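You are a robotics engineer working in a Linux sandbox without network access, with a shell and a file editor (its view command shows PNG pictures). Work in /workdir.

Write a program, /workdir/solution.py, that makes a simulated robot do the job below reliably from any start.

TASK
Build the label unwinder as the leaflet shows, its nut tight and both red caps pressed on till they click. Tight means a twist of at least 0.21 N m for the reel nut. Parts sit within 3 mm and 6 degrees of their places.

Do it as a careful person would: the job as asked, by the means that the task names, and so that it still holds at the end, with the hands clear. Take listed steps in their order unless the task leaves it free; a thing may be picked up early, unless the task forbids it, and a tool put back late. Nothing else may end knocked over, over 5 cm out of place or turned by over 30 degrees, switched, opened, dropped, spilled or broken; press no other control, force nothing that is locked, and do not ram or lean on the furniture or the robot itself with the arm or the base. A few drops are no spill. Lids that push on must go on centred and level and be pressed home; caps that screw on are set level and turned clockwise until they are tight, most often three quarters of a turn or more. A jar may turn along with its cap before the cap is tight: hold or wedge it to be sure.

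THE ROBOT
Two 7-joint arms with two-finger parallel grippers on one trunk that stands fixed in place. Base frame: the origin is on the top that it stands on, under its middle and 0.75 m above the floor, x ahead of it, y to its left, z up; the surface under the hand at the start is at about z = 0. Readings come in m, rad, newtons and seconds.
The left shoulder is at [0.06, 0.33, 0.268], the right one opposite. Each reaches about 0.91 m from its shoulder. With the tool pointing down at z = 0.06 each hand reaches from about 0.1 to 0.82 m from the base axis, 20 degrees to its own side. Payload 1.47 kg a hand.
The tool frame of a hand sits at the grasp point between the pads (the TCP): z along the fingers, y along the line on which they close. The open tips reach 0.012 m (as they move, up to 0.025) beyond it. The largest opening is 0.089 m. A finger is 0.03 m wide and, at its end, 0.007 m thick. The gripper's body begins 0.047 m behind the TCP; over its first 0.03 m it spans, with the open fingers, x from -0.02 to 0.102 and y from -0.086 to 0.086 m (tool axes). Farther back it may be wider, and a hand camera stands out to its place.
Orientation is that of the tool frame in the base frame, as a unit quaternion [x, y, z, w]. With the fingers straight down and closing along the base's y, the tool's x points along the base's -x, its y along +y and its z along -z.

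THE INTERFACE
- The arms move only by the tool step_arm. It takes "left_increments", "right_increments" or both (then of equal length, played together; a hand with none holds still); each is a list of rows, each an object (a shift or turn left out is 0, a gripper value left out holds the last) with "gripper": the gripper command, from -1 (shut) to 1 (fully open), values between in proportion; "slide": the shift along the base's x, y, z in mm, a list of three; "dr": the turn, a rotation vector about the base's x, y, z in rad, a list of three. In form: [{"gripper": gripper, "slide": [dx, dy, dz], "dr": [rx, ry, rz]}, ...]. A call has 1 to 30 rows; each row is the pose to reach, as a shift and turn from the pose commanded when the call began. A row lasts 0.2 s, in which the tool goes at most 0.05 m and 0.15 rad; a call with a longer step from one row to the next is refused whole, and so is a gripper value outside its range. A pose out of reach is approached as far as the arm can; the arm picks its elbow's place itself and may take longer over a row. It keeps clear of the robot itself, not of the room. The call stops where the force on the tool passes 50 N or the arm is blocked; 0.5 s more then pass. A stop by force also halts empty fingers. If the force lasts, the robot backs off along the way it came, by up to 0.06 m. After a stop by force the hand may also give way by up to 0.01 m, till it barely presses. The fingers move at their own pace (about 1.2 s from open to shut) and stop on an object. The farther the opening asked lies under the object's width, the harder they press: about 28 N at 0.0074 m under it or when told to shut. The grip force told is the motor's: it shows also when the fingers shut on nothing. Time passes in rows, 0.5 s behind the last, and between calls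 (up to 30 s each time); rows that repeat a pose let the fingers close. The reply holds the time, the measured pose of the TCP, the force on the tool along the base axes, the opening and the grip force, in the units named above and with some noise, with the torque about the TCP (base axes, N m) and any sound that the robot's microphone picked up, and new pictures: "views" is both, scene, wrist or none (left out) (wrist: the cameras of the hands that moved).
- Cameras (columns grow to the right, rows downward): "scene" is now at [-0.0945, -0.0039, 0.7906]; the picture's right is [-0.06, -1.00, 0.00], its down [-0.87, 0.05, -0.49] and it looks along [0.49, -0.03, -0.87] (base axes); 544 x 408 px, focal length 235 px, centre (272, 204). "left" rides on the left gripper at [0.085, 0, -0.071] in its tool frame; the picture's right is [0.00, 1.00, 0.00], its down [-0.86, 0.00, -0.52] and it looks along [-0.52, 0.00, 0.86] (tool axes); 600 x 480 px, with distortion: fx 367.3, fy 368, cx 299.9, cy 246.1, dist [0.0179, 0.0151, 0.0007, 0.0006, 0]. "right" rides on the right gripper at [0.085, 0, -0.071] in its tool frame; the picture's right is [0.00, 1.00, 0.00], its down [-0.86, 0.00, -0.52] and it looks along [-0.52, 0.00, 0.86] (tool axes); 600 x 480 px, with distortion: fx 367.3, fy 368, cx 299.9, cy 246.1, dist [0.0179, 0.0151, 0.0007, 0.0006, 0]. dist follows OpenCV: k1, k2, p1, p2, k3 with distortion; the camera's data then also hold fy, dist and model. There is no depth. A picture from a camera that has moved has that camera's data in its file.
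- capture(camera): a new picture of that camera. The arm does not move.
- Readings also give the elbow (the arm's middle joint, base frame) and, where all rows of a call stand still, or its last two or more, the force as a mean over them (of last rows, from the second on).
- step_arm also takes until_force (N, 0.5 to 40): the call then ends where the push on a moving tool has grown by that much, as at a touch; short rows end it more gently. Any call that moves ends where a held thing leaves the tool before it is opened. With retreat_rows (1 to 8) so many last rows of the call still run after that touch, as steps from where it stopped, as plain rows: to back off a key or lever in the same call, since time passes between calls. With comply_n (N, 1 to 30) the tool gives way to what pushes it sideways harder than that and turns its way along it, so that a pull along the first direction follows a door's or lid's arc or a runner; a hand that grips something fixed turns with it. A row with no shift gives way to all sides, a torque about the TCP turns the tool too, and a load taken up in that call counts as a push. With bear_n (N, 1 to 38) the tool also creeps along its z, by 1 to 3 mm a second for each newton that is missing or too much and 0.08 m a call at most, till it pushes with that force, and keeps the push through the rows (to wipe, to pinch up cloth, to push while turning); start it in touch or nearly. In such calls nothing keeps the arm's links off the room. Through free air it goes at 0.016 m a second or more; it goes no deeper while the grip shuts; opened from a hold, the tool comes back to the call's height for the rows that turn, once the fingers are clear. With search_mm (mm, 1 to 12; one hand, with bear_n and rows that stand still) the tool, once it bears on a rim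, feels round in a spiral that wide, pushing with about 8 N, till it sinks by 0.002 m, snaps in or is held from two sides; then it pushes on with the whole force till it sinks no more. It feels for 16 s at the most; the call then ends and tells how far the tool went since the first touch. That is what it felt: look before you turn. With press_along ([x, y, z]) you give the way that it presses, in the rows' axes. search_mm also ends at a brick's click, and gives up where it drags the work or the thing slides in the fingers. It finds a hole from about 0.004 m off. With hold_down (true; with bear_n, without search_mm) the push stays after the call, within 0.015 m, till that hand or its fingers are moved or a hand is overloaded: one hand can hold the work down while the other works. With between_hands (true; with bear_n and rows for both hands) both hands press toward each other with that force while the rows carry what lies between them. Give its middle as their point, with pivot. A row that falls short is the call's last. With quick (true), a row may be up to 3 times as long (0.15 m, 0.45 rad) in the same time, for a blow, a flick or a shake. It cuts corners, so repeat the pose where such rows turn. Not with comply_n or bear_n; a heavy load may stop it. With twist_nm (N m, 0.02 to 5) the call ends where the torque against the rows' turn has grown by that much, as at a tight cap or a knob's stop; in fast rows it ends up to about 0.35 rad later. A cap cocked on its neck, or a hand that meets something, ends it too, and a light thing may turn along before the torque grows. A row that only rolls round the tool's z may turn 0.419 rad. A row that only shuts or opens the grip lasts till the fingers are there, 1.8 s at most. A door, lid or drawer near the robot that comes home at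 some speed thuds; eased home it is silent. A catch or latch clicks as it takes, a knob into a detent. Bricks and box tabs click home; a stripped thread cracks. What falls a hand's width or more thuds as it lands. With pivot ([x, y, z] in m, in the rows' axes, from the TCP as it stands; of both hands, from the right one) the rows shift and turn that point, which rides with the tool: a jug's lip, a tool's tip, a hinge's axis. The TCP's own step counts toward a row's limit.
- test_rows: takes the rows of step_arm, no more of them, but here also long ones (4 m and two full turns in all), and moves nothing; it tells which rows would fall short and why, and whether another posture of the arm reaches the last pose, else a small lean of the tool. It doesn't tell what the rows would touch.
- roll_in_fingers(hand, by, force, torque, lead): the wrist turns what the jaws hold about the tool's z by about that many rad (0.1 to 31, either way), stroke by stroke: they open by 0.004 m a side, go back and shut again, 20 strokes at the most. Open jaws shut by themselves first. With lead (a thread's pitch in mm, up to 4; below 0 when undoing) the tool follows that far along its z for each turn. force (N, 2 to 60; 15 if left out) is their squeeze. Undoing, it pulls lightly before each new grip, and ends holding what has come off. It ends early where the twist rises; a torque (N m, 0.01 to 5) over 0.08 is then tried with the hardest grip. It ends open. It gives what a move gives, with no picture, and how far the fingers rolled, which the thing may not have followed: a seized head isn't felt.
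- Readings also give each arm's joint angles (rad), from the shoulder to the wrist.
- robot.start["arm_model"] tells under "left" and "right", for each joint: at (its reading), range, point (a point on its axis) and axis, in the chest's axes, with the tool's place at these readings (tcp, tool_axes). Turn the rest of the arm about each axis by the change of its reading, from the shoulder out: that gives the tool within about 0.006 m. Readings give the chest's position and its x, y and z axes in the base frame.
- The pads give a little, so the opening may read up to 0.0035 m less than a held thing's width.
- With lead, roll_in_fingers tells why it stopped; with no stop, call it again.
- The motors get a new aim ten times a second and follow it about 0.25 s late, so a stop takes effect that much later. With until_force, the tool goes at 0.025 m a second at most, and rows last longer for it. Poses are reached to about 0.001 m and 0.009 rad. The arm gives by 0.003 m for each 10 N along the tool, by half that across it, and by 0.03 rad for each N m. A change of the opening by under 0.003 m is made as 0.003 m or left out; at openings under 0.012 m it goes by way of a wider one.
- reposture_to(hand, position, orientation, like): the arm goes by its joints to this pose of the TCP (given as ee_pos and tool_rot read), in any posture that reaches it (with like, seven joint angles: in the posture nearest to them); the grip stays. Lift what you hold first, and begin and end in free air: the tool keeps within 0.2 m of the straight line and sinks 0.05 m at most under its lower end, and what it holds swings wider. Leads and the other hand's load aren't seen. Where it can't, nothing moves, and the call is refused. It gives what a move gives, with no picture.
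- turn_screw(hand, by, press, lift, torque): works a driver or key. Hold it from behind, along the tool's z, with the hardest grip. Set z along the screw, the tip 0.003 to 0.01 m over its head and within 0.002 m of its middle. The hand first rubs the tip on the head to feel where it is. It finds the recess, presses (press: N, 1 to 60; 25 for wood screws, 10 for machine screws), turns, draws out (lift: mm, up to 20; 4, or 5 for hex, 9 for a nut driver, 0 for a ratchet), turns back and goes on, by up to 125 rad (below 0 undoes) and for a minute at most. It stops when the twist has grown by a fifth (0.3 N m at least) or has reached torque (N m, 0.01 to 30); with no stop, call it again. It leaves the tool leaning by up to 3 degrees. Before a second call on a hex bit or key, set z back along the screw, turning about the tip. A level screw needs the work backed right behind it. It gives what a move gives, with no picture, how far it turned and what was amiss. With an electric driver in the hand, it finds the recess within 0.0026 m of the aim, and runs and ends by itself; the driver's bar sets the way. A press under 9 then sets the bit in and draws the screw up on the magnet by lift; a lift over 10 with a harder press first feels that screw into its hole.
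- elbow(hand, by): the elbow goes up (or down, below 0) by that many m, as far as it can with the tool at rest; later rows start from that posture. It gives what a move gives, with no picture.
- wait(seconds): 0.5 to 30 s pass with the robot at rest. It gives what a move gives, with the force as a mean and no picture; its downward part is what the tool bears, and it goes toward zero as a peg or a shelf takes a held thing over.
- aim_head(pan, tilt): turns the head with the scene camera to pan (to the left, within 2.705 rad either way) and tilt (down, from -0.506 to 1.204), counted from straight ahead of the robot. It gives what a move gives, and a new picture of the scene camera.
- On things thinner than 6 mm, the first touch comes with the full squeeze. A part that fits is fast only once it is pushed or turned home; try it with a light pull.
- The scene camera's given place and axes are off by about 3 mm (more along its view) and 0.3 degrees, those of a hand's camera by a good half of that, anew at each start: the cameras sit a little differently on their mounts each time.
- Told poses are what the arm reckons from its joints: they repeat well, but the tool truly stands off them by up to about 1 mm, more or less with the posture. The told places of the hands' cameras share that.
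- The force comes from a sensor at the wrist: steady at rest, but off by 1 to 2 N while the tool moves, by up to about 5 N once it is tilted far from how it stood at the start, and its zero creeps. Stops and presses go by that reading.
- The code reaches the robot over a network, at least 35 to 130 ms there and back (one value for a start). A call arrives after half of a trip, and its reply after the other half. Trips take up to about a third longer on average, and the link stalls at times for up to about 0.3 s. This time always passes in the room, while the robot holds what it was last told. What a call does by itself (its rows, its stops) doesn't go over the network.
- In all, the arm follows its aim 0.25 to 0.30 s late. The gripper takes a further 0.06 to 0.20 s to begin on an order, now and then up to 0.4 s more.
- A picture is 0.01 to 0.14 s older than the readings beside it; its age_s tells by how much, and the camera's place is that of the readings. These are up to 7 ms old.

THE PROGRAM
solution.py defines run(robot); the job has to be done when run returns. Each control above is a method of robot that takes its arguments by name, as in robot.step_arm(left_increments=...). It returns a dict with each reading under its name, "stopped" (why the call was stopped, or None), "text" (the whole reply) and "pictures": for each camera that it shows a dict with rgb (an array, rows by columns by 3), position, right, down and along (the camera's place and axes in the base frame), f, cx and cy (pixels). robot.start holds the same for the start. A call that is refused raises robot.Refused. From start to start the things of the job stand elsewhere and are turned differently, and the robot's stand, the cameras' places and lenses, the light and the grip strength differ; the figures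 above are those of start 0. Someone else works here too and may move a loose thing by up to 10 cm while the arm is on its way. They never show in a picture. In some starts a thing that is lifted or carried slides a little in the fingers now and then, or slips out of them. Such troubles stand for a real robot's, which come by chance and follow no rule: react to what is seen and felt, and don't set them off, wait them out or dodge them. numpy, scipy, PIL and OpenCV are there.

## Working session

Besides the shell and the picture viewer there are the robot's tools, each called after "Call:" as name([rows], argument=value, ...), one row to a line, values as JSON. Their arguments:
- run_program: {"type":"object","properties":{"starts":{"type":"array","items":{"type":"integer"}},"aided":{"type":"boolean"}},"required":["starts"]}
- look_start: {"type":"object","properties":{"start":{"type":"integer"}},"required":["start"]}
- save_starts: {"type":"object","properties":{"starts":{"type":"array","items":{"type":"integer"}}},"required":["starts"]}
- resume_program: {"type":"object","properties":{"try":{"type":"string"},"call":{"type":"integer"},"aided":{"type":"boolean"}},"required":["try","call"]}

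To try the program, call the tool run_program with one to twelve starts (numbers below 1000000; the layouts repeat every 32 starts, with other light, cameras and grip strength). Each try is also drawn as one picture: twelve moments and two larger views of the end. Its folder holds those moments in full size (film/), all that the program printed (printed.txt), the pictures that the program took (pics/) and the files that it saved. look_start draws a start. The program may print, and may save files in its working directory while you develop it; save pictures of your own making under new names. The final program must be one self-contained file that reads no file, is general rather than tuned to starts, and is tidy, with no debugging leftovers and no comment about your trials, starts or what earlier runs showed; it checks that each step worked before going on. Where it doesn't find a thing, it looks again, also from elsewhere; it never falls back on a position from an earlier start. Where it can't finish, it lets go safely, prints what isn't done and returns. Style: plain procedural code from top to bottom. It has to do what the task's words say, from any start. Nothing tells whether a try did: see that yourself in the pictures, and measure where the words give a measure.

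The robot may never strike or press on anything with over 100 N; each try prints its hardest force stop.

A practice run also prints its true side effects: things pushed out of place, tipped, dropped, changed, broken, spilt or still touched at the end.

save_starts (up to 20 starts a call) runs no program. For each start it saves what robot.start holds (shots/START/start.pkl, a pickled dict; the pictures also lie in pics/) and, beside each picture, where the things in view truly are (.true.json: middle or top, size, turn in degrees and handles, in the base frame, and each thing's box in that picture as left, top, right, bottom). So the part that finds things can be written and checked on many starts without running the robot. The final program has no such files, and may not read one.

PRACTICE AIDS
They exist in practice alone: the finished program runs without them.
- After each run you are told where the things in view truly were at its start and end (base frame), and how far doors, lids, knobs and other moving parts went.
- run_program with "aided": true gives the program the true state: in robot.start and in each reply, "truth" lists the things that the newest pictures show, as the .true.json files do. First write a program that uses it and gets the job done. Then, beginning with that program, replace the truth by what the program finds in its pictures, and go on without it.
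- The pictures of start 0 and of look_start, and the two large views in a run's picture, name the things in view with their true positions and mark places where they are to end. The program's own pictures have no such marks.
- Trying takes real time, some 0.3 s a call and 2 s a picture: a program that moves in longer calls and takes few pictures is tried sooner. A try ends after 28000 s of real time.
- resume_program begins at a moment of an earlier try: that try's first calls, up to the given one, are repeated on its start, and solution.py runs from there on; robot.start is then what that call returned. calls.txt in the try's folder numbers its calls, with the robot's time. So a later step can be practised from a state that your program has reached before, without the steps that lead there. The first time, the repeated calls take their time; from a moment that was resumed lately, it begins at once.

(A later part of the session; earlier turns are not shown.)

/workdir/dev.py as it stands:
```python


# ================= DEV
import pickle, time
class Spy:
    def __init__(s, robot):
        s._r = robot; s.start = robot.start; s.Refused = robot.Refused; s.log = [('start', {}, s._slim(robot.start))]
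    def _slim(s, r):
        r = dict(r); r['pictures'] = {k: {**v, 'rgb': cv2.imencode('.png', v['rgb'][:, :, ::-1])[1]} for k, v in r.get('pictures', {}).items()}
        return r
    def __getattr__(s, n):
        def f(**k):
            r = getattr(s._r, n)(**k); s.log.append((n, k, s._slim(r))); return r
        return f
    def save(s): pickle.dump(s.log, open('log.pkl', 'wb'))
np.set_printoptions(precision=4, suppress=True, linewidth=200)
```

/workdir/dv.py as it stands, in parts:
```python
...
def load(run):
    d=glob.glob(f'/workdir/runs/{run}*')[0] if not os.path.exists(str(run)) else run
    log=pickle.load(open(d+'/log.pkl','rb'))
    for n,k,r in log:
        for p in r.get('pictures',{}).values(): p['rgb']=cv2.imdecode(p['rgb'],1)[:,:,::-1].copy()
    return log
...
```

```bash
cd /workdir && cat src/a_basic.py src/b_shapes.py src/c_kin.py
```

```text
"""Builds the label unwinder: bush, disc, roll, disc, nut, two rollers, two caps and the peel plate."""
import functools

import cv2
import numpy as np
from scipy.spatial.transform import Rotation

HANDS = ("left", "right")
UP = np.array([0.0, 0.0, 1.0])

# What is known at the moment: the robot, its last readings and the things found so far.
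state = {}


class Trouble(Exception):
    """A step did not work."""


# ---------------------------------------------------------------- geometry

def unit(v):
    v = np.asarray(v, float)
    return v / np.maximum(np.linalg.norm(v, axis=-1, keepdims=True), 1e-12)


def length(v):
    return np.linalg.norm(v, axis=-1)


def turn(vector):
    return Rotation.from_rotvec(vector).as_matrix()


def turn_between(start, end):
    return Rotation.from_matrix(end @ np.swapaxes(start, -1, -2)).as_rotvec()


def wrap(angle):
    return (angle + np.pi) % (2 * np.pi) - np.pi


def heading(angle):
    return np.stack([np.cos(angle), np.sin(angle), np.zeros_like(angle)], -1)


def bearing(v):
    return np.arctan2(v[..., 1], v[..., 0])


def apply(matrices, vectors):
    return np.einsum("...ij,...j->...i", matrices, vectors)


def hand_frame(yaw, lean=0.0):
    """The tool pointing down with its camera towards yaw; a positive lean raises the camera's side."""
    side = heading(yaw)
    x = np.cos(lean) * side + np.sin(lean) * UP
    z = np.sin(lean) * side - np.cos(lean) * UP
    return np.column_stack([x, np.cross(z, x), z])


def frame_along(axis):
    """Some frame whose z is the axis (or a frame for each row of axes)."""
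    z = unit(axis)
    x = unit(np.cross(np.where(np.abs(z[..., 1:2]) < 0.9, [0.0, 1.0, 0.0], [0.0, 0.0, 1.0]), z))
    return np.stack([x, np.cross(z, x), z], -1)


def box(low, high):
    low, high = np.array(low, float), np.array(high, float)
    return dict(centre=(low + high) / 2, frame=np.eye(3), half=(high - low) / 2, round=False)


def drum(radius, low, high, x=0.0, y=0.0):
    return dict(box([x - radius, y - radius, low], [x + radius, y + radius, high]), round=True)


def rod(start, end, radius):
    start, end = np.array(start, float), np.array(end, float)
    half = np.array([radius, radius, length(end - start) / 2])
    return dict(centre=(start + end) / 2, frame=frame_along(end - start), half=half, round=True)


def placed(solids, place, frame):
    return [dict(s, centre=place + frame @ s["centre"], frame=frame @ s["frame"]) for s in solids]


def distance_to(points, solids):
    """The distance of each point from the nearest solid, negative inside."""
    nearest = np.full(points.shape[:-1], 1.0)
    for solid in solids:
        local = np.abs((points - solid["centre"]) @ solid["frame"])
        if solid["round"]:
            local = np.stack([np.hypot(local[..., 0], local[..., 1]), local[..., 2]], -1) - solid["half"][1:]
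        else:
            local = local - solid["half"]
        nearest = np.minimum(nearest, length(np.maximum(local, 0)) + np.minimum(local.max(-1), 0))
    return nearest


def hidden(eye, points, solids, shrink=0.0003):
    """Whether a solid stands between the eye and each point."""
    blocked = np.zeros(np.broadcast_shapes(np.shape(eye), points.shape)[:-1], bool)
    for solid in solids:
        half = solid["half"] - shrink
        start = (eye - solid["centre"]) @ solid["frame"]
        ray = (points - eye) @ solid["frame"] + 1e-12
        first, second = (-half - start) / ray, (half - start) / ray
        enter, leave = np.minimum(first, second).max(-1), np.maximum(first, second).min(-1)
        if solid["round"]:
            a = np.sum(ray[..., :2] ** 2, -1)
            b = np.sum(ray[..., :2] * start[..., :2], -1)
            root = np.sqrt(np.maximum(b * b - a * (np.sum(start[..., :2] ** 2, -1) - half[0] ** 2), 0))
            enter, leave = np.maximum(enter, (-b - root) / a), np.minimum(leave, (-b + root) / a)
        blocked |= (enter < leave) & (enter < 1) & (leave > 0)
    return blocked


# ---------------------------------------------------------------- the things of the job (m, in their own axes)

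BOARD_TOP = 0.008
BASE_TOP = 0.012
SPINDLE = np.array([-0.050, 0.0, 0.108])
PINS = np.array([[0.060, -0.021, 0.082], [0.035, 0.033, 0.082]])
SLOT = np.array([0.100, 0.031, 0.030])
PLATE_IN_RACK = np.array([0.060, 0.040, 0.038])
LEAFLET_SLOPE = np.arctan2(0.265, 0.185)

SHAPES = {
    "bush": [drum(0.016, -0.006, 0.006)],
    "disc": [drum(0.048, -0.0105, -0.0075), drum(0.012, -0.0075, 0.0105)],
    "roll": [drum(0.028, -0.021, 0.021)],
    "nut": [drum(0.009, -0.008, -0.003), drum(0.0138, -0.003, 0.008)],
    "roller": [drum(0.010, -0.0275, 0.0275)],
    "cap": [drum(0.008, -0.008, 0.0065)],
    "plate": [box([-0.002, -0.022, -0.030], [0.002, 0.022, 0.030])],
    "base": [box([-0.115, -0.065, 0], [0.115, 0.065, BASE_TOP]),
             drum(0.004, BASE_TOP, SPINDLE[2], *SPINDLE[:2]),
             drum(0.003, BASE_TOP, PINS[0, 2], *PINS[0, :2]),
             drum(0.003, BASE_TOP, PINS[1, 2], *PINS[1, :2]),
             box(SLOT - [0.007, 0.027, SLOT[2] - BASE_TOP], SLOT + [0.007, 0.027, 0])],
    "reel board": [box([-0.120, -0.095, 0], [0.120, 0.095, BOARD_TOP])],
    "guide board": [box([-0.090, -0.075, 0], [0.090, 0.075, BOARD_TOP]),
                    drum(0.0025, BOARD_TOP, 0.023, -0.055, 0.040),
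                    drum(0.0025, BOARD_TOP, 0.023, 0.0, 0.040),
                    box([0.051, 0.014, BOARD_TOP], [0.069, 0.066, 0.024])],
    "leaflet": placed([box([-0.21, 0, -0.16], [0.21, 0.323, 0])], np.zeros(3), turn([LEAFLET_SLOPE, 0, 0])),
}

# Round edges that lie within a face: radius and height of bores and of the roll's core.
RINGS = {
    "bush": [(0.0045, -0.006), (0.0045, 0.006)],
    "disc": [(0.0045, -0.0105), (0.0045, 0.0105)],
    "roll": [(0.013, -0.021), (0.013, 0.021)],
    "nut": [(0.004, -0.008), (0.004, 0.008)],
    "roller": [(0.0035, -0.0275), (0.0035, 0.0275)],
    "cap": [(0.003, -0.008)],
}

TABLE = box([-2, -2, -1], [2, 2, 0])
SHOULDERS = {"left": np.array([0.06, 0.33, 0.268]), "right": np.array([0.06, -0.33, 0.268])}
HEAD = box([-0.17, -0.07, 0.70], [-0.05, 0.07, 0.85])
TRUNK = [drum(0.053, 0, 0.08), box([-0.11, -0.026, 0.075], [0.072, 0.026, 0.11]),
         rod([0, 0, 0.11], [-0.107, 0, 0.70], 0.022),
         drum(0.065, 0, 0.30, *SHOULDERS["left"][:2]), drum(0.065, 0, 0.30, *SHOULDERS["right"][:2])]


def thing(kind, place, frame, **more):
    return dict(kind=kind, place=np.array(place, float), frame=frame, **more)


def body(item):
    return placed(SHAPES[item["kind"]], item["place"], item["frame"])


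def point_of(item, local):
    return item["place"] + item["frame"] @ local


def known(kind):
    return [item for item in state["things"] if item["kind"] == kind]


def bodies(skip=()):
    return [s for item in state["things"] if not any(item is other for other in skip) for s in body(item)]


def walls():
    """The room closes in behind the leaflet and to the right of the work."""
    for leaflet in known("leaflet"):
        def local(point):
            return (point - leaflet["place"]) @ leaflet["frame"]
        back = max(0.17, local(SHOULDERS["left"])[1] + 0.125)
        right = max([local(SHOULDERS["right"])[0] + 0.24] + [local(t["place"])[0] + 0.13 for t in state["things"]])
        return placed([box([-2, back, 0], [2, 2, 2]), box([right, -2, 0], [2, 2, 2])],
                      leaflet["place"], leaflet["frame"])
    return []


# ---------------------------------------------------------------- the arms as a model

def chain(hand, joints):
    """For rows of joint angles: the TCP, the tool's axes, and each joint's point and axis."""
    model = state["arm_model"][hand]
    joints = np.atleast_2d(joints)
    rot = np.tile(np.eye(3), (len(joints), 1, 1))
    shift = np.tile(state["chest"], (len(joints), 1))
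    points, axes = [], []
    for point, axis, change in zip(np.array(model["point"]), unit(model["axis"]), (joints - model["at"]).T):
        points.append(rot @ point + shift)
        axes.append(rot @ axis)
        rot = rot @ turn(change[:, None] * axis)
        shift = points[-1] - rot @ point
    tool_axes = Rotation.from_matrix(np.array(model["tool_axes"]).T).as_matrix()
    return rot @ model["tcp"] + shift, rot @ tool_axes, np.stack(points, 1), np.stack(axes, 1)


def converge(hand, joints, places, frames, rounds, free=np.ones(7)):
    """Least-change joint steps towards the poses, as the arm itself takes them. Also gives the miss."""
    joints = np.array(np.atleast_2d(joints), float)
    for _ in range(rounds):
        tcp, rot, points, axes = chain(hand, joints)
        miss = np.concatenate([places - tcp, turn_between(rot, frames)], 1)
        jacobian = np.concatenate([np.cross(axes, tcp[:, None] - points), axes], 2) * free[:, None]
        normal = np.swapaxes(jacobian, 1, 2) @ jacobian + 1e-5 * np.eye(6)
        step = (jacobian @ np.linalg.solve(normal, miss[..., None]))[..., 0]
        joints += step / np.maximum(1, np.abs(step).max(1, keepdims=True) / 0.4)
    return joints, length(miss)


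def elbow_up(hand, places, frames):
    """Joint angles with the elbow on top for each pose; nan where there are none."""
    places = np.atleast_2d(places)
    frames = np.reshape(frames, (-1, 3, 3))
    _, _, points, axes = chain(hand, np.zeros(7))
    joints = np.tile([0.0, 0.0, 0.0, 2.0, 0.0, np.pi - 2.0, 0.0], (len(places), 1))
    joints[:, 0] = bearing(places - 0.25 * frames[:, :, 2] - points[0, 0]) * axes[0, 0, 2]
    _, rot, _, axes = chain(hand, joints)
    joints[:, 6] = np.sum(turn_between(rot, frames) * axes[:, 6], 1)
    joints, miss = converge(hand, joints, places, frames, 14, np.array([1, 1, 0, 1, 1, 1, 1.0]))
    joints[:, 6] = wrap(joints[:, 6])
    joints[miss > 1e-3] = np.nan
    return joints


def comfortable(joints, wrist_room=0.0):
    """Postures well inside the joints' ranges, where the elbow has no cause to swing out."""
    low = np.array([-2.8, -1.25, -2.8, 0.65, -2.6, 0.15, -2.85 + wrist_room])
    high = np.array([2.8, 1.7, 2.8, 3.07, 2.6, 2.9, 2.85 - wrist_room])
    return np.all((joints > low) & (joints < high), -1)


def tip_reach(opening):
    """How far the fingertips stand out beyond the TCP; they move on an arc."""
    return np.sqrt(0.055 ** 2 - (opening / 2 - 0.010) ** 2) - 0.030


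def hand_balls(opening):
    """The hand as balls in the tool's axes: rows of x, y, z and radius."""
    tip, half = tip_reach(opening), opening / 2
    finger = [[x, half + 0.0035, tip - z, 0.0035] for x in np.linspace(-0.0115, 0.0115, 5) for z in (0.0035, 0.0085)]
    finger += [[x, half + y, tip - 0.001, 0.001] for x in (-0.014, 0.014) for y in (0.001, 0.006)]
    finger += [[x, half + 0.007, tip - z, 0.007] for x in (-0.008, 0, 0.008) for z in (0.016, 0.024, 0.032, 0.040)]
    knuckle = np.array([0, half + 0.012, tip - 0.053, 0.015])
    link = np.array([0, 0.038 + 0.82 * half, -0.054 - 0.7 * half, 0.015])
    finger += [knuckle, (knuckle + link) / 2, link, [0, 0.033, -0.069, 0.022], [0, 0.016, -0.10, 0.04]]
    middle = [[0, 0, -0.069, 0.022], [0.04, 0, -0.072, 0.024], [0.08, 0, -0.074, 0.026],
              [0, 0, -0.14, 0.05], [0, 0, -0.19, 0.05], [0, 0, -0.247, 0.055]]
    return np.vstack([finger, np.array(finger) * [1, -1, 1, 1], middle])


def skin(kind):
    """Points on the outside of a part, in its own axes."""
    points = []
    for solid in SHAPES[kind]:
        if solid["round"]:
            ring = heading(np.linspace(0, 2 * np.pi, 8 + int(solid["half"][0] / 0.002), endpoint=False))
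        else:
            ring = np.array([[x, y, 0] for x in (-1, 1) for y in np.linspace(-1, 1, 5)])
        for level in np.linspace(-1, 1, 2 + int(solid["half"][2] / 0.006)):
            points.append(solid["centre"] + (ring + level * UP) * solid["half"])
    return np.vstack(points)


def load_balls(load):
    """A held part, whose place and frame are given in the tool's axes, as balls without size."""
    points = load["place"] + skin(load["kind"]) @ load["frame"].T
    return np.column_stack([points, np.zeros(len(points))])


def carried_balls(hand):
    balls = hand_balls(state["reading"][hand + "_opening"])
    load = state["load"][hand]
    return np.vstack([balls, load_balls(load)]) if load else balls


def balls_gap(places, frames, balls, solids):
    centres = places[..., None, :] + balls[:, :3] @ np.swapaxes(frames, -1, -2)
    return (distance_to(centres, solids) - balls[:, 3]).min(-1)


def obstacles(hand, skip=()):
    """All that this hand must keep off: the table, the things, the walls, the trunk and the other arm."""
    other = HANDS[hand == "left"]
    tcp, rot, points, _ = (value[0] for value in chain(other, joints_of(other)))
    motor = tcp - 0.28 * rot[:, 2]
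    arm = [rod(points[1], points[3], 0.09), rod(points[3], points[5], 0.09), rod(motor, tcp, 0.09)]
    return [TABLE] + bodies(skip) + walls() + TRUNK + [HEAD] + arm


def arm_gap(hand, joints, balls, solids):
    """The least distance of arm, hand and load from the solids, for each row of joint angles."""
    tcp, rot, points, _ = chain(hand, joints)
    elbow, wrist = points[:, 3], points[:, 5]
    links = np.stack([elbow + share * (wrist - elbow) for share in (0, 0.25, 0.5, 0.75, 1)], 1)
    gap = (distance_to(links, solids) - [0.10, 0.10, 0.085, 0.07, 0.065]).min(-1)
    return np.minimum(gap, balls_gap(tcp, rot, balls, solids))


def postures(hand, places, frames, balls, solids, wrist_room=0.0):
    """The elbow-up posture for each pose and its gap from the solids; the gap is -1 where there is none."""
    joints = elbow_up(hand, places, frames)
    gaps = np.full(len(joints), -1.0)
    fine = comfortable(joints, wrist_room)
    if fine.any():
        gaps[fine] = arm_gap(hand, joints[fine], balls, solids)
    return joints, gaps
```

```bash
cd /workdir && cat src/d_move.py src/e_see.py src/g_look.py
```

```text
# ---------------------------------------------------------------- moving

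FULL_OPENING = 0.0887
PARKED = np.array([0.6, -0.18, 0.0, 0.7, 0.0, np.pi - 0.52])


def command(name, **arguments):
    reply = getattr(state["robot"], name)(**arguments)
    if "left_ee_pos" in reply:
        state["reading"] = reply
    return reply


def joints_of(hand):
    return np.array(state["reading"][hand + "_joint angles"])


def pose_of(hand):
    reading = state["reading"]
    return np.array(reading[hand + "_ee_pos"]), Rotation.from_quat(reading[hand + "_tool_rot"]).as_matrix()


def opening_of(hand):
    return state["reading"][hand + "_opening"]


def play(hand, rows, **options):
    return command("step_arm", **{hand + "_increments": rows}, **options)


def shift(hand, offset, spin=(0, 0, 0), step=0.03, rest=0, **options):
    """Moves the tool by an offset and a turn, in rows of at most `step`, with some rows at rest behind them."""
    count = int(np.clip(np.ceil(max(length(offset) / step, length(spin) / 0.12)), 1, 30 - rest))
    shares = np.minimum(np.arange(1, count + rest + 1) / count, 1)
    rows = [dict(slide=(1000 * share * np.array(offset)).tolist(), dr=(share * np.array(spin)).tolist())
            for share in shares]
    return play(hand, rows, **options)


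def glide(hand, place, frame, **options):
    """Moves the tool straight to a pose."""
    now, facing = pose_of(hand)
    return shift(hand, place - now, turn_between(facing, frame), **options)


def set_opening(hand, opening):
    return play(hand, [dict(gripper=float(np.clip(2 * opening / FULL_OPENING - 1, -1, 1)))])


def raised(hand, joints, height):
    tcp, rot, _, _ = chain(hand, joints)
    return converge(hand, joints, tcp + max(0, height - tcp[0, 2]) * UP, rot, 8)[0][0]


def route(hand, goal):
    """Postures to pass through on the way to the goal, so that nothing is touched; None if there is no way."""
    start, balls, solids = joints_of(hand), carried_balls(hand), obstacles(hand)
    ends = arm_gap(hand, np.array([start, goal]), balls, solids)
    low = chain(hand, np.array([start, goal]))[0][:, 2]
    ways = [[]]
    for height in (low.max() + 0.001, low.max() + 0.05, 0.2, 0.27, 0.35):
        over_start, over_goal = raised(hand, start, height), raised(hand, goal, height)
        ways += [[over_start], [over_goal], [over_start, over_goal]]
    over_start, over_goal = raised(hand, start, 0.25), raised(hand, goal, 0.25)
    for middle in ([0.6, -0.2, 0, 2.1, 0, np.pi - 1.9], [0.1, -0.2, 0, 2.1, 0, np.pi - 1.9], PARKED):
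        middle = np.append(middle, (start[6] + goal[6]) / 2)
        ways += [[middle], [over_start, middle], [middle, over_goal], [over_start, middle, over_goal]]
    for way in ways:
        stops = [start] + way + [goal]
        path = np.vstack([np.linspace(a, b, 4 + int(np.abs(b - a).max() / 0.04)) for a, b in zip(stops, stops[1:])])
        tcp = chain(hand, path)[0]
        leeway = np.minimum(ends[0] + 0.2 * length(tcp - tcp[0]), ends[1] + 0.2 * length(tcp - tcp[-1]))
        if all(map(comfortable, way)) and np.all(arm_gap(hand, path, balls, solids) > np.minimum(leeway - 0.003, 0.02)):
            return way + [goal]
    return None


def swing(hand, goal):
    """Goes by the joints straight to a posture, in two halves if the tool's path bulges."""
    start = joints_of(hand)
    tcp, rot, _, _ = chain(hand, np.linspace(start, goal, 9))
    if np.abs(goal - start).max() < 0.01:
        return
    if length(tcp - np.linspace(tcp[0], tcp[-1], 9)).max() > 0.15 or tcp[:, 2].min() < tcp[[0, -1], 2].min() - 0.035:
        swing(hand, (start + goal) / 2)
    reply = command("reposture_to", hand=hand, position=tcp[-1].tolist(),
                    orientation=Rotation.from_matrix(rot[-1]).as_quat().tolist(), like=goal.tolist())
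    if reply["stopped"] or length(pose_of(hand)[0] - tcp[-1]) > 0.01:
        raise Trouble(f"the {hand} arm did not get through: {reply['stopped']}")


def travel(hand, goal):
    way = route(hand, goal)
    if way is None:
        raise Trouble(f"no clear way for the {hand} arm")
    for stop in way:
        swing(hand, stop)


def park(hand):
    """Folds the arm upright, out of the other arm's way and out of the head's view."""
    if np.abs(joints_of(hand)[:6] - PARKED).max() > 0.15:
        travel(hand, np.append(PARKED, np.clip(joints_of(hand)[6], -2.7, 2.7)))


# ---------------------------------------------------------------- pictures and their colours

def project(picture, points):
    """The pixels at which points show, and their depths."""
    local = (points - picture["position"]) @ picture["axes"]
    depth = np.maximum(local[..., 2], 0.005)
    return local[..., :2] / depth[..., None] * picture["f"] + picture["centre"], depth


def rays(picture, stride):
    """The direction of sight for every so many pixels."""
    rows, columns = picture["clear"].shape
    pixels = np.stack(np.meshgrid(np.arange(stride // 2, columns, stride), np.arange(stride // 2, rows, stride)), -1)
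    flat = (pixels - picture["centre"]) / picture["f"]
    return np.concatenate([flat, np.ones_like(flat[..., :1])], -1) @ picture["axes"].T


def on_table(picture, stride):
    sight = rays(picture, stride)
    return picture["position"] - sight * picture["position"][2] / np.minimum(sight[..., 2:], -0.05)


def sample(image, pixels):
    flat = pixels.reshape(-1, pixels.shape[-2], 2).astype(np.float32)
    values = np.concatenate([cv2.remap(image, flat[i:i + 30000], None, cv2.INTER_LINEAR)
                             for i in range(0, len(flat), 30000)])
    return values.reshape(pixels.shape[:-1] + image.shape[2:])


def mount(picture):
    """Sets the camera's place and axes from the told ones and what is known of its mount."""
    offset = state["mount"].get(picture["camera"], np.zeros(6))
    position, axes = picture["told"]
    picture.update(position=position + axes @ offset[:3], axes=axes @ turn(offset[3:]))


def table_colour(picture, chroma):
    """The table's colour as this camera shows it; all other colours are judged against it."""
    ground = on_table(picture, 4)
    values = chroma[2::4, 2::4][(picture["clear"][2::4, 2::4] > 0) & (length(ground - [0.3, -0.05, 0]) < 0.45)]
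    colour = state["table colour"].get(picture["camera"])
    if colour is None:
        counts, reds, blues = np.histogram2d(*values.T, 50, [(-0.3, 0.1), (-0.2, 0.2)])
        peak = np.unravel_index(cv2.GaussianBlur(counts, (0, 0), 1.2).argmax(), counts.shape)
        colour = state["table colour"][picture["camera"]] = np.array([reds[peak[0]], blues[peak[1]]]) + 0.004
    for _ in range(3):
        close = values[length(values - colour) < 0.03]
        colour = (close.sum(0) + 300 * colour) / (len(close) + 300)
    return colour


def develop(camera, raw):
    """Makes a camera's picture ready for measuring: no distortion, the hand masked, colours balanced."""
    rgb = raw["rgb"].astype(np.float32)
    lens = np.array([[raw["f"], 0, raw["cx"]], [0, raw.get("fy", raw["f"]), raw["cy"]], [0, 0, 1]])
    plain = np.array([[raw["f"], 0, raw["cx"]], [0, raw["f"], raw["cy"]], [0, 0, 1]])
    maps = cv2.initUndistortRectifyMap(lens, np.array(raw.get("dist", np.zeros(5)), float), None, plain,
                                       rgb.shape[1::-1], cv2.CV_32FC1)
    rgb = cv2.remap(rgb, *maps, cv2.INTER_CUBIC, borderMode=cv2.BORDER_REPLICATE).clip(0, 255)
    axes = Rotation.from_matrix(np.column_stack([raw["right"], raw["down"], raw["along"]])).as_matrix()
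    picture = dict(camera=camera, told=(np.array(raw["position"]), axes), f=raw["f"], lens=plain, maps={},
                   centre=plain[:2, 2], rgb=cv2.GaussianBlur(rgb, (0, 0), 0.7), clear=np.zeros(rgb.shape[:2], np.float32))
    mount(picture)
    picture["clear"][4:-4, 4:-4] = 1
    if camera in HANDS:
        tcp, frame = pose_of(camera)
        picture["tool"] = (tcp, frame)
        balls = hand_balls(opening_of(camera))
        balls = balls[balls[:, 2] > -0.06]
        for pixel, depth, radius in zip(*project(picture, tcp + balls[:, :3] @ frame.T), balls[:, 3]):
            cv2.circle(picture["clear"], pixel.round().astype(int).tolist(),
                       int((radius + 0.002) / depth * picture["f"]), 0, -1)
    logs = np.log(cv2.GaussianBlur(rgb, (0, 0), 1.3 if camera in HANDS else 0.7) + 4)
    chroma = logs[..., [0, 2]] - logs[..., [1]]
    picture.update(light=logs.mean(2), chroma=(chroma - table_colour(picture, chroma)).astype(np.float32))
    return picture


def ramp(values, low, high):
    return np.clip((values - low) / (high - low), 0, 1)


def likeness(picture, material):
    """For each pixel, from 0 to 1, how much it looks like the material."""
    if material not in picture["maps"]:
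        red, blue = picture["chroma"][..., 0], picture["chroma"][..., 1]

        def near(red_there, blue_there, radius):
            return ramp(np.hypot(red - red_there, blue - blue_there), 1.8 * radius, radius)

        if material == "table":
            value = near(0, 0, 0.03)
        elif material == "wood":
            value = near(0.25, -0.29, 0.08)
        elif material == "grey":
            value = near(0.035, 0.075, 0.032)
        elif material == "white":
            value = np.maximum(near(0.09, -0.055, 0.038), near(0.13, -0.13, 0.038))
        elif material == "red":
            value = ramp(red, 0.38, 0.58) * ramp(blue + 0.6 * red, -0.1, 0.05)
        elif material == "teal":
            value = ramp(red, -0.08, -0.2)
        elif material == "brass":
            value = ramp(blue, -0.42, -0.58) * ramp(red + 0.5 * blue, 0.2, 0.1)
        else:
            size = 2 * int(0.022 * picture["f"] / picture["position"][2]) + 1
            darker = cv2.morphologyEx(picture["light"], cv2.MORPH_BLACKHAT, np.ones((size, size), np.uint8))
            value = np.maximum(ramp(darker, 0.15, 0.35) * near(0.07, 0.03, 0.11), near(0.08, 0.04, 0.022))
        picture["maps"][material] = value.astype(np.float32)
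    return picture["maps"][material]


def open_view(picture, solids):
    """The pixels that show neither the hand nor one of the solids."""
    covered = hidden(picture["position"], on_table(picture, 4), solids, -0.002)
    return picture["clear"] * cv2.resize((~covered).astype(np.float32), picture["clear"].shape[::-1])


# ---------------------------------------------------------------- rough search by colour

def layers(pictures, masks, material, corner, size, step, heights):
    """For level planes over the table: how much each spot looks like the material, as a mean of the pictures."""
    total, weight = np.zeros((2, len(heights), size, size), np.float32)
    for picture, mask in zip(pictures, masks):
        both = np.dstack([likeness(picture, material) * mask, mask])
        for i, height in enumerate(heights):
            plane = np.column_stack([[0, step, 0], [step, 0, 0], corner + height * UP - picture["position"]])
            warped = cv2.warpPerspective(both, picture["lens"] @ picture["axes"].T @ plane, (size, size),
                                         flags=cv2.INTER_LINEAR | cv2.WARP_INVERSE_MAP)
            total[i] += warped[..., 0]
            weight[i] += warped[..., 1]
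    return (total + 0.002) / (weight + 0.01)


def sweep(pictures, masks, marks, poses, middle, radius, step):
    """Slides a pattern over the table within `radius` of the middle, once for each pose (height, frame).

    The marks are groups (material, points, weight). Gives the places tried and a score for each pose and place."""
    reach = max(length(points).max() for _, points, _ in marks)
    rim, span = int(reach / step) + 2, 2 * int(radius / step) + 1
    corner = (middle - step * (rim + span // 2)) * [1, 1, 0]
    scores = np.zeros((len(poses), span, span), np.float32)
    for material, points, weight in marks:
        cells = np.round(np.array([points @ frame.T + height * UP for height, frame in poses]) / step).astype(int)
        levels, index = np.unique(cells[..., 2], return_inverse=True)
        volume = layers(pictures, masks, material, corner, span + 2 * rim, step, levels * step) * (weight / len(points))
        for score, spots, planes in zip(scores, cells + rim, index.reshape(len(poses), -1)):
            for (x, y, _), plane in zip(spots, planes):
                score += volume[plane, x:x + span, y:y + span]
    grid = np.stack(np.meshgrid(np.arange(span), np.arange(span), [0], indexing="ij"), -1)[:, :, 0]
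    return corner + step * (grid + [rim, rim, 0]), scores


def outline(half_x, half_y, height):
    """Points along a level rectangle."""
    share = np.linspace(-1, 1, 9)[:-1]
    corners = np.concatenate([np.column_stack([share, -np.ones(8)]), np.column_stack([np.ones(8), share])])
    return np.column_stack([np.vstack([corners, -corners]) * [half_x, half_y], np.full(32, height)])


def fixture_marks(kind):
    """What colours to expect in and round the leaflet, a board or the base."""
    if kind == "leaflet":
        def sheet(across, up):
            return np.array([[a, u * np.cos(LEAFLET_SLOPE), u * np.sin(LEAFLET_SLOPE)] for a in across for u in up])
        along = np.linspace(-0.2, 0.2, 15)
        border = np.vstack([sheet(along, [0.007]), sheet([-0.203, 0.203], np.linspace(0.02, 0.3, 10))])
        beside = np.vstack([sheet(along, [-0.012]) * [1, 1, 0] - [0, 0.004, 0], sheet([-0.225, 0.225], [0.01, 0.03, 0.05])])
        return [("white", border, 1), ("white", sheet(along, [0.08, 0.16, 0.24]), 0.5), ("table", beside, 1)]
    half_x, half_y, half_z = SHAPES[kind][0]["half"]
    inside = np.vstack([outline(half_x - 0.007, half_y - 0.007, 2 * half_z), outline(half_x / 2, half_y / 2, 2 * half_z)])
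    around = outline(half_x + 0.010, half_y + 0.010, 0.0)
    if kind == "base":
        return [("grey", inside, 1), ("table", around, 0.5)]
    return [("wood", inside, 1), ("teal", inside, 0.9 if kind == "reel board" else -1), ("table", around, 0.8)]


def rough_fixture(kind, pictures, middle, radius):
    """The best place and turn for the leaflet, a board or the base, by colour alone."""
    others = [s for item in state["things"] if item["kind"] == "leaflet" != kind for s in body(item)]
    masks = [open_view(picture, TRUNK + others) for picture in pictures]
    yaws = np.radians(np.arange(-180, 0, 3))
    poses = [(0.0, turn(yaw * UP)) for yaw in yaws]
    places, scores = sweep(pictures, masks, fixture_marks(kind), poses, middle, radius, 0.004)
    best = np.unravel_index(scores.argmax(), scores.shape)
    return thing(kind, places[best[1:]], poses[best[0]][1], score=float(scores[best]))


# ---------------------------------------------------------------- exact fit by edges

@functools.cache
def sharp_edges(kind):
    """Points on the rims and edges of a shape, with the direction of the edge at each."""
    points, tangents = [], []
    rings = [(radius, height * UP) for radius, height in RINGS.get(kind, [])]
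    for solid in SHAPES[kind]:
        half = solid["half"]
        if solid["round"]:
            rings += [(half[0], solid["centre"] + side * half[2] * UP) for side in (-1, 1)]
            continue
        for axis in range(3):
            count = int(np.clip(half[axis] / 0.002, 2, 24))
            for first, second in ((-1, -1), (-1, 1), (1, -1), (1, 1)):
                line = np.column_stack([np.linspace(-1, 1, count + 2)[1:-1], np.full(count, first), np.full(count, second)])
                points.append(solid["centre"] + (np.roll(line, axis, 1) * half) @ solid["frame"].T)
                tangents.append(np.tile(solid["frame"][:, axis], (count, 1)))
    for radius, centre in rings:
        angles = np.linspace(0, 2 * np.pi, int(np.clip(radius / 0.0003, 12, 48)), endpoint=False)
        points.append(centre + radius * heading(angles))
        tangents.append(heading(angles + np.pi / 2))
    return np.vstack(points), np.vstack(tangents)


def visible_edges(kind, eyes):
    """For each eye, given in the shape's axes: edge points, their directions, and which of them it sees."""
    points, tangents = ([np.broadcast_to(values, (len(eyes),) + values.shape)] for values in sharp_edges(kind))
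    for solid in SHAPES[kind]:
        if solid["round"]:
            radius, _, half = solid["half"]
            towards = eyes - solid["centre"]
            spread = np.arccos(np.minimum(1, radius / length(towards[:, :2])))
            levels = np.linspace(-half, half, int(np.clip(half / 0.001, 1, 16)) + 2)[1:-1, None] * UP
            for side in (-1, 1):
                points.append(solid["centre"] + radius * heading(bearing(towards) + side * spread)[:, None] + levels)
                tangents.append(np.broadcast_to(UP, points[-1].shape))
    points = np.concatenate(points, 1)
    return points, np.concatenate(tangents, 1), ~hidden(eyes[:, None], points, SHAPES[kind])


def match_edges(kind, places, frames, picture, reach, occluders):
    """Looks, for each pose, across every visible edge for the nearest clear step in the picture.

    Gives the edge points, how each one's pixel moves with it, its distance from the step (px),
    the step's strength from 0 to 1, and which points could be judged at all."""
    eye = picture["position"]
    points, tangents, seen = visible_edges(kind, apply(np.swapaxes(frames, 1, 2), eye - places))
    points = places[:, None] + points @ np.swapaxes(frames, 1, 2)
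    pixels, depth = project(picture, points)
    seen &= sample(picture["clear"], pixels) > 0.99
    seen[seen] = ~hidden(eye, points[seen], occluders)
    gradient, miss, strength = np.zeros(points.shape), np.zeros(seen.shape), np.zeros(seen.shape)
    if seen.any():
        along = unit(project(picture, points + 0.0005 * tangents @ np.swapaxes(frames, 1, 2))[0] - pixels)[seen]
        across, pixels = along[:, ::-1] * [1, -1], pixels[seen]
        offsets = np.arange(-np.ceil(reach) - 2, np.ceil(reach) + 3)
        line = pixels[:, None] + offsets[:, None] * across[:, None]
        profile = sum(sample(picture["rgb"], line + aside * along[:, None]) for aside in (-1.2, 0, 1.2)) / 3
        steps = length(profile[:, 2:] - profile[:, :-2]) / (profile.mean((1, 2))[:, None] + 25)
        before, here, after = steps[:, :-2], steps[:, 1:-1], steps[:, 2:]
        clear = ((here >= before) & (here > after)) * here ** 2 / (here ** 2 + 0.07 ** 2)
        best = np.arange(len(here)), (clear * np.exp(-(offsets[2:-2] / reach) ** 2)).argmax(1)
        bend = np.minimum(before[best] - 2 * here[best] + after[best], -1e-6)
        miss[seen] = offsets[2:-2][best[1]] + np.clip(0.5 * (before[best] - after[best]) / bend, -0.5, 0.5)
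        strength[seen] = clear[best]
        inward = -np.sum(across * (pixels - picture["centre"]), 1, keepdims=True)
        gradient[seen] = np.hstack([picture["f"] * across, inward]) @ picture["axes"].T / depth[seen, None]
    return points, gradient, miss, strength, seen


def trust(miss, strength, reach):
    return strength / (1 + (miss / max(0.7, reach / 3)) ** 2)


def fit(kind, places, frames, pictures, leeway, occluders=(), reaches=(6, 5, 4, 3, 2, 2, 1.5)):
    """Draws each pose onto the edges in the pictures. `leeway` is how far it may shift and turn (6 numbers).

    Gives the new places and frames and, from 0 to 1, how well each picture bears out each pose."""
    first_places = places = np.array(places, float).reshape(-1, 3)
    first_frames = frames = np.array(frames, float).reshape(-1, 3, 3)
    stiffness = 3 / np.square(leeway)
    for reach in reaches:
        normal = np.tile(np.diag(stiffness), (len(places), 1, 1))
        pull = stiffness * np.hstack([first_places - places, turn_between(frames, first_frames)])
        support = []
        for picture in pictures:
            points, gradient, miss, strength, seen = match_edges(kind, places, frames, picture, reach, occluders)
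            rows = np.concatenate([gradient, np.cross(points - places[:, None], gradient)], 2)
            weighted = np.swapaxes(rows * trust(miss, strength, reach)[..., None], 1, 2)
            normal += weighted @ rows
            pull += apply(weighted, miss)
            support.append([np.sum(strength * np.exp(-(miss / 1.2) ** 2), 1), seen.sum(1)])
        step = np.linalg.solve(normal, pull[..., None])[..., 0]
        places, frames = places + step[:, :3], turn(step[:, 3:]) @ frames
    found, tried = np.transpose(support, (1, 2, 0))
    return places, frames, found.sum(1) / (tried.sum(1) + 8)


def calibrate(hand, base, pictures):
    """Finds how the hand's camera really sits on its mount, from pictures of the base taken from all sides."""
    stiffness = 3 / np.square([0.02, 0.02, 0.001, 0.002, 0.002, 0.2] + [0.002] * 3 + [0.004] * 3)
    offset = state["mount"].setdefault(hand, np.zeros(6))
    for reach in (5, 4, 3, 3, 2, 2, 1.5, 1.5):
        normal, pull = np.diag(stiffness), np.zeros(12)
        pull[2:5] = -stiffness[2:5] * np.append(base["place"][2], np.cross(UP, base["frame"][:, 2])[:2])
        pull[6:] = -stiffness[6:] * offset
        for picture in pictures:
            points, gradient, miss, strength, _ = (values[0] for values in match_edges(
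                "base", base["place"][None], base["frame"][None], picture, reach, bodies([base])))
            rows = np.hstack([gradient, np.cross(points - base["place"], gradient), -gradient @ picture["axes"],
                              -np.cross(points - picture["position"], gradient) @ picture["axes"]])
            weighted = rows.T * trust(miss, strength, reach)
            normal, pull = normal + weighted @ rows, pull + weighted @ miss
        step = np.linalg.solve(normal, pull)
        base.update(place=base["place"] + step[:3], frame=turn(step[3:6]) @ base["frame"])
        offset += step[6:]
        for picture in pictures:
            mount(picture)


# ---------------------------------------------------------------- looking

CAMERA = np.array([0.085, 0.0, -0.071])


def viewpoints(hand, target, distance, slant, skip=()):
    """Postures from which the hand's camera sees the target, `slant` off the tool's z; each with its cost."""
    options = [(yaw, lean, stretch) for yaw in np.arange(24) * np.pi / 12
               for lean in (0, 0.25, -0.25) for stretch in (1, 1.25, 1.6)]
    frames = np.array([hand_frame(yaw, lean) for yaw, lean, _ in options])
    _, leans, stretches = np.transpose(options)
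    sights = frames @ [-np.sin(slant), 0, np.cos(slant)]
    eyes = target - distance * stretches[:, None] * sights
    joints, gaps = postures(hand, eyes - frames @ CAMERA, frames, carried_balls(hand), obstacles(hand))
    costs = 2 * np.abs(leans) + 2.5 * (stretches - 1) + 0.12 * np.abs(joints - joints_of(hand)).max(1)
    around = target + np.vstack([np.zeros(3), 0.008 * heading(np.arange(4) * np.pi / 2)])
    costs += 3 * hidden(eyes[:, None], around, bodies(skip) + TRUNK).mean(1)
    return joints, sights, np.where(gaps > 0.015, costs, np.inf)


def look_at(hand, target, distance, slant, unlike=(), skip=()):
    """Takes a picture of the target, from another side than the pictures in `unlike`."""
    joints, sights, costs = viewpoints(hand, target, distance, slant, skip)
    for picture in unlike:
        apart = length(sights - unit(target - picture["position"]))
        costs = costs + 4 * np.maximum(0, 1 - apart / (1.5 * np.sin(max(slant, 0.3))))
    for index in np.argsort(costs)[:12]:
        if np.isfinite(costs[index]) and route(hand, joints[index]):
            travel(hand, joints[index])
            return snap(hand)
    raise Trouble(f"the {hand} hand finds no place to look from")


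def snap(camera):
    return command("capture", camera=camera)["pictures"][camera]
```

```bash
cd /workdir && cat dv.py t1.py src/dev.py src/collect.py lay.py; ls runs
```

```text
import glob,pickle,cv2,numpy as np,os,sys
for f in sorted(glob.glob('/workdir/src/[a-y]_*.py')): exec(compile(open(f).read(),f,'exec'))
np.set_printoptions(precision=4,suppress=True,linewidth=200)
def load(run):
    d=glob.glob(f'/workdir/runs/{run}*')[0] if not os.path.exists(str(run)) else run
    log=pickle.load(open(d+'/log.pkl','rb'))
    for n,k,r in log:
        for p in r.get('pictures',{}).values(): p['rgb']=cv2.imdecode(p['rgb'],1)[:,:,::-1].copy()
    return log
def raws(log): return [(c,p) for n,k,r in log for c,p in r.get('pictures',{}).items()]
def gam(im,g=.7): return (255*(im[:,:,::-1]/255.)**g).astype('u1').copy()
def grid(ims,cols,out='a.png'):
    H=max(i.shape[0] for i in ims);W=max(i.shape[1] for i in ims)
    ims=[cv2.copyMakeBorder(i,0,H-i.shape[0],0,W-i.shape[1],0) for i in ims]
    while len(ims)%cols: ims.append(ims[0]*0)
    cv2.imwrite('/workdir/'+out,np.vstack([np.hstack(ims[i:i+cols]) for i in range(0,len(ims),cols)]))
def rawproj(p,X):
    d=np.array(X)-p['position']; x=np.stack([d@p['right'],d@p['down'],d@p['along']],-1)
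    K=np.array([[p['f'],0,p['cx']],[0,p.get('fy',p['f']),p['cy']],[0,0,1]])
    return cv2.projectPoints(x.reshape(-1,3),np.zeros(3),np.zeros(3),K,np.array(p.get('dist',[0.]*5),float))[0][:,0]
def rawray(p,uv):
    K=np.array([[p['f'],0,p['cx']],[0,p.get('fy',p['f']),p['cy']],[0,0,1]])
    x=cv2.undistortPoints(np.array([[uv]],float),K,np.array(p.get('dist',[0.]*5),float))[0,0]
    return np.array(p['position']),unit(x[0]*np.array(p['right'])+x[1]*np.array(p['down'])+p['along'])
def tri(obs):
    A=0;b=0
    for p,uv in obs:
        o,d=rawray(p,uv);M=np.eye(3)-np.outer(d,d);A=A+M;b=b+M@o
    X=np.linalg.solve(A,b); return X,[np.round(rawproj(p,X)[0]-uv,1) for p,uv in obs]
DATA=sorted(glob.glob('/workdir/runs/00[89]_start*'))
DATA=[d for d in DATA if os.path.exists(d+'/tags.pkl')]
def dataset(d):
    log=load(d); tags,th=pickle.load(open(d+'/tags.pkl','rb')); P=raws(log)[3:]
    state.update(reading=log[0][2],arm_model=log[0][2]['arm_model'],chest=np.array([0,0,.268]),things=th,load=dict(left=None,right=None))
    return [(t if t!='scene' else ('scene',None),c,p) for t,(c,p) in zip(tags,P)],th
def crop(p,X,r,z):
    u=rawproj(p,[X])[0]; return cv2.resize(cv2.getRectSubPix(gam(p['rgb']),(2*r,2*r),(float(u[0]),float(u[1]))),None,fx=z,fy=z,interpolation=cv2.INTER_CUBIC)
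def developed(d):
    """-> list of (tag,picture), truth things; sets state"""
    log=load(d); tags,th=pickle.load(open(d+'/tags.pkl','rb'))
    state.clear(); state.update({'arm_model':log[0][2]['arm_model'],'chest':np.array([0,0,.268]),'things':[],'load':dict(left=None,right=None),'mount':{},'table colour':{}})
    out=[]
    for n,k,r in log[1:]:
        if 'left_ee_pos' in r: state['reading']=r
        for c,p in r.get('pictures',{}).items():
            t=tags[len(out)]; out.append((t if t!='scene' else ('scene',None),develop(c,p)))
    return out,th
def draw(p,items,z=1,at=None,r=60,col=(0,255,255),occ=()):
    im=gam(p['rgb']); o=np.zeros(2)
    if at is not None:
        u=project(p,np.array(at))[0].round(); o=u-r; im=cv2.getRectSubPix(im,(2*r+1,2*r+1),(float(u[0]),float(u[1])))
    im=cv2.resize(im,None,fx=z,fy=z,interpolation=cv2.INTER_CUBIC)
    for it in items:
        X,_,_,_,seen=match_edges(it['kind'],it['place'][None],it['frame'][None],p,2,occ)
        for u in project(p,X[seen])[0]:
            v=((u-o+.5)*z-.5).round().astype(int)
            if 0<=v[0]<im.shape[1] and 0<=v[1]<im.shape[0]: im[v[1]:v[1]+1+(z>2.5),v[0]:v[0]+1+(z>2.5)]=col
    return im
from dv import *
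import time
ims=[]
for d in DATA:
    D,th=developed(d); sc=D[0][1]; t0=time.time(); o=[]
    for k in('leaflet','base','reel board','guide board'):
        it=rough_fixture(k,[sc],np.array([.35,-.02,0]),.42); state['things'].append(it)
        tr=[t for t in th if t['kind']==k]
        if tr: o.append(f"{k[:4]} {it['score']:.2f} {length(it['place']-tr[0]['place'])*1000:.0f}mm {np.degrees(wrap(2*(bearing(it['frame'][:,0])-bearing(tr[0]['frame'][:,0])))/2):.0f}d")
    print(d[-8:],o,round(time.time()-t0,1),{k:v.round(2) for k,v in state['table colour'].items()})
    ims.append(draw(sc,state['things'])[40:300,90:450])
grid(ims[:12],4)
import json,glob,sys,pickle,numpy as np,cv2
L=list(range(32)); L[9]=41; L[16]=48
def things(s):
    th={}
    for c in ['scene','left','right']:
        try: d=json.load(open(f'shots/{s}/pics/000_{c}.true.json'))
        except: continue
        for t in d['things']:
            if 'centre' in t and 'size' in t: th[(t['name'],tuple(t['centre']))]=t
    return [th[k] for k in sorted(th)]
if __name__=='__main__':
  ims=[]
  for s in L:
    S=380; im=np.full((360,480,3),255,np.uint8)
    P=lambda x,y:(int(240-y*S),int(330-x*S))
    for sy in(.33,-.33): cv2.circle(im,P(.06,sy),int(.05*S),(0,0,0),1)
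    cv2.circle(im,P(0,0),int(.04*S),(0,0,0),1)
    for t in things(s):
        n=t['name'];c=t['centre'];sz=t['size'];a=np.radians(t['yaw'])
        col={'brass bush':(0,170,220),'guide roller':(200,0,200),'pin cap':(0,0,255),'reel disc':(160,140,0),'reel nut':(0,0,0),'pickup label roll':(0,160,0)}.get(n,(100,100,100))
        R=np.array([[np.cos(a),-np.sin(a)],[np.sin(a),np.cos(a)]])
        if n in('unwinder base','reel board','guide board','unwinder leaflet','peel plate'):
            pts=[np.array(c[:2])+R@np.array([i*sz[0]/2,j*sz[1]/2]) for i,j in[(1,1),(1,-1),(-1,-1),(-1,1)]]
            cv2.polylines(im,[np.array([P(*p) for p in pts])],True,col,1)
            if n=='unwinder base': cv2.line(im,P(*c[:2]),P(*(np.array(c[:2])+R@[.115,0])),col,1)
        else:
            cv2.circle(im,P(*c[:2]),int(sz[0]/2*S),col,-1 if t['tilt']>5 else 1)
            if t['tilt']>5: cv2.putText(im,str(t['tilt']),P(c[0],c[1]-.02),0,.35,col)
    cv2.putText(im,str(s),(5,20),0,.7,(0,0,0)); cv2.rectangle(im,(0,0),(479,359),(0,0,0))
    ims.append(im)
  for k in range(2):
    cv2.imwrite(f'lay{k}.png',np.vstack([np.hstack(ims[k*16+i*4:k*16+i*4+4]) for i in range(4)]))
002_start1
004_start0
005_start0
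006_start13
007_start13
008_start0
008_start26
009_start48
009_start68
009_start69
009_start75
009_start76
009_start84
009_start85
009_start86
009_start89
009_start92
009_start95cat: src/dev.py: No such file or directory
cat: src/collect.py: No such file or directory
```

```bash
cd /workdir && cat dev.py collect.py; ls runs/009_start86 runs/009_start86/*/ | head -60; python3 - <<'E'
import json
d=json.load(open('shots/0/pics/000_scene.true.json'))
for t in d['things']: print(t)
E
```

```text
# ================= DEV
import pickle, time
class Spy:
    def __init__(s, robot):
        s._r = robot; s.start = robot.start; s.Refused = robot.Refused; s.log = [('start', {}, s._slim(robot.start))]
    def _slim(s, r):
        r = dict(r); r['pictures'] = {k: {**v, 'rgb': cv2.imencode('.png', v['rgb'][:, :, ::-1])[1]} for k, v in r.get('pictures', {}).items()}
        return r
    def __getattr__(s, n):
        def f(**k):
            r = getattr(s._r, n)(**k); s.log.append((n, k, s._slim(r))); return r
        return f
    def save(s): pickle.dump(s.log, open('log.pkl', 'wb'))
np.set_printoptions(precision=4, suppress=True, linewidth=200)
NAMES={'unwinder base':'base','reel disc':'disc','pickup label roll':'roll','brass bush':'bush','guide roller':'roller','peel plate':'plate','reel nut':'nut','pin cap':'cap','reel board':'reel board','guide board':'guide board','unwinder leaflet':'leaflet'}
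def absorb(r):
    for t in r.get('truth',[]):
        k=NAMES.get(t['name'])
        if not k: continue
        F=turn([0,0,np.radians(t['yaw'])]); c=np.array(t['centre'],float)
        if k in('base','reel board','guide board','leaflet'): c[2]=0
        if k=='leaflet': c=c-F[:,1]*.0965
        if not any(length(o['place']-c)<.005 for o in known(k)): state['things'].append(thing(k,c,F,tilt=t['tilt'],yaw=t['yaw']))
def run(robot):
    robot=Spy(robot)
    state.update(robot=robot,reading=robot.start,arm_model=robot.start['arm_model'],chest=np.array(robot.start['chest position']),things=[],load=dict(left=None,right=None))
    tags=[]
    try:
        for h in HANDS: park(h)
        absorb(robot.start); absorb(command('capture',camera='scene')); tags.append('scene')
        def looks(h,item,d,slant,n,z=None):
            pics=[]
            t=item['place'].copy()
            if z is not None: t[2]=z
            for i in range(n):
                try: pics.append(look_at(h,t,d,slant,pics,[item])); absorb(robot.log[-1][2]); tags.append((item['kind'],t))
                except Trouble as e: print('TROUBLE',item['kind'],e)
        def arm(item,d,slant):
            c={h:np.isfinite(viewpoints(h,item['place'],d,slant,[item])[2][::9]).sum() for h in HANDS}
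            return c
        rb=(known('reel board') or [thing('reel board',np.mean([t['place'] for t in known('disc')+known('roll')],0),np.eye(3))])[0]
        base=known('base')[0]
        c=arm(rb,.33,.33); print('reel',c,arm(base,.26,.4)); h='right' if c['right']>=c['left'] else 'left'
        looks(h,rb,.33,.33,2)
        looks(h,base,.26,.4,3,.04)
        for k in('bush','disc','roll'):
            for it in known(k):
                looks(h,it,.18,.45,2)
        if h=='left':
            park(h); looks('right',base,.26,.4,3,.04)
        looks('right',known('guide board')[0],.33,.33,2)
        for k in('nut','roller','cap','plate'):
            for it in known(k): looks('right',it,.18,.5,2)
    finally:
        robot.save(); pickle.dump((tags,state['things']),open('tags.pkl','wb'))
runs/009_start86:
calls.txt
film
film.png
log.pkl
pics
printed.txt
solution.py
tags.pkl

runs/009_start86/film/:
00_0s.png
01_5s.png
02_19s.png
03_24s.png
04_29s.png
05_39s.png
06_45s.png
07_58s.png
08_65s.png
09_70s.png
10_83s.png
11_88s.png

runs/009_start86/pics/:
000_left.json
000_left.png
000_right.json
000_right.png
000_scene.json
000_scene.png
003_scene.json
003_scene.png
005_left.json
005_left.png
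008_left.json
008_left.png
010_left.json
010_left.png
012_left.json
012_left.png
015_left.json
015_left.png
017_left.json
017_left.png
020_left.json
020_left.png
022_left.json
022_left.png
024_left.json
024_left.png
027_left.json
027_left.png
030_left.json
030_left.png
032_left.json
032_left.png
035_left.json
035_left.png
039_right.json
{'name': 'unwinder base', 'centre': [0.323, -0.102, 0.054], 'size': [0.23, 0.13, 0.108], 'yaw': -4.0, 'tilt': 0, 'foot_top_z': [0.0, 0.108], 'box': [275, 180, 312, 236]}
{'name': 'reel disc', 'centre': [0.38, 0.26, 0.019], 'size': [0.096, 0.096, 0.021], 'yaw': -77.0, 'tilt': 0, 'foot_top_z': [0.008, 0.029], 'box': [185, 188, 210, 209]}
{'name': 'reel disc', 'centre': [0.407, 0.143, 0.019], 'size': [0.096, 0.096, 0.021], 'yaw': -77.0, 'tilt': 0, 'foot_top_z': [0.008, 0.029], 'box': [216, 181, 240, 202]}
{'name': 'pickup label roll', 'centre': [0.284, 0.238, 0.029], 'size': [0.056, 0.056, 0.042], 'yaw': -77.0, 'tilt': 0, 'foot_top_z': [0.008, 0.05], 'box': [190, 209, 209, 228]}
{'name': 'brass bush', 'centre': [0.295, 0.31, 0.011], 'size': [0.032, 0.032, 0.012], 'yaw': 78.0, 'tilt': 22, 'foot_top_z': [-0.002, 0.025], 'box': [176, 214, 186, 223]}
{'name': 'guide roller', 'centre': [0.437, -0.217, 0.036], 'size': [0.02, 0.02, 0.055], 'yaw': 65.0, 'tilt': 0, 'foot_top_z': [0.008, 0.063], 'box': [316, 171, 323, 183]}
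{'name': 'guide roller', 'centre': [0.494, -0.427, 0.009], 'size': [0.02, 0.02, 0.055], 'yaw': 177.0, 'tilt': 90, 'foot_top_z': [-0.004, 0.022], 'box': [359, 165, 374, 170]}
{'name': 'peel plate', 'centre': [0.464, -0.363, 0.038], 'size': [0.004, 0.044, 0.06], 'yaw': -83.0, 'tilt': 0, 'foot_top_z': [0.008, 0.068], 'box': [352, 160, 360, 177]}
{'name': 'reel nut', 'centre': [0.405, -0.27, 0.016], 'size': [0.028, 0.028, 0.016], 'yaw': 76.0, 'tilt': 0, 'foot_top_z': [0.008, 0.024], 'box': [330, 182, 337, 189]}
{'name': 'pin cap', 'centre': [0.478, -0.219, 0.016], 'size': [0.016, 0.016, 0.016], 'yaw': 37.0, 'tilt': 0, 'foot_top_z': [0.008, 0.024]}
{'name': 'pin cap', 'centre': [0.401, -0.228, 0.016], 'size': [0.016, 0.016, 0.016], 'yaw': -174.0, 'tilt': 0, 'foot_top_z': [0.008, 0.024]}
{'name': 'reel board', 'centre': [0.355, 0.192, 0.004], 'size': [0.24, 0.19, 0.008], 'yaw': -77.0, 'tilt': 0, 'foot_top_z': [0.0, 0.008], 'box': [180, 177, 251, 235]}
{'name': 'unwinder leaflet', 'centre': [0.618, -0.028, 0.133], 'size': [0.42, 0.193, 0.265], 'yaw': -81.0, 'tilt': 0, 'foot_top_z': [0.0, 0.265], 'box': [206, 79, 322, 175]}
{'name': 'guide board', 'centre': [0.417, -0.308, 0.012], 'size': [0.18, 0.15, 0.024], 'yaw': -83.0, 'tilt': 0, 'foot_top_z': [0.0, 0.024], 'box': [315, 167, 370, 204]}
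```

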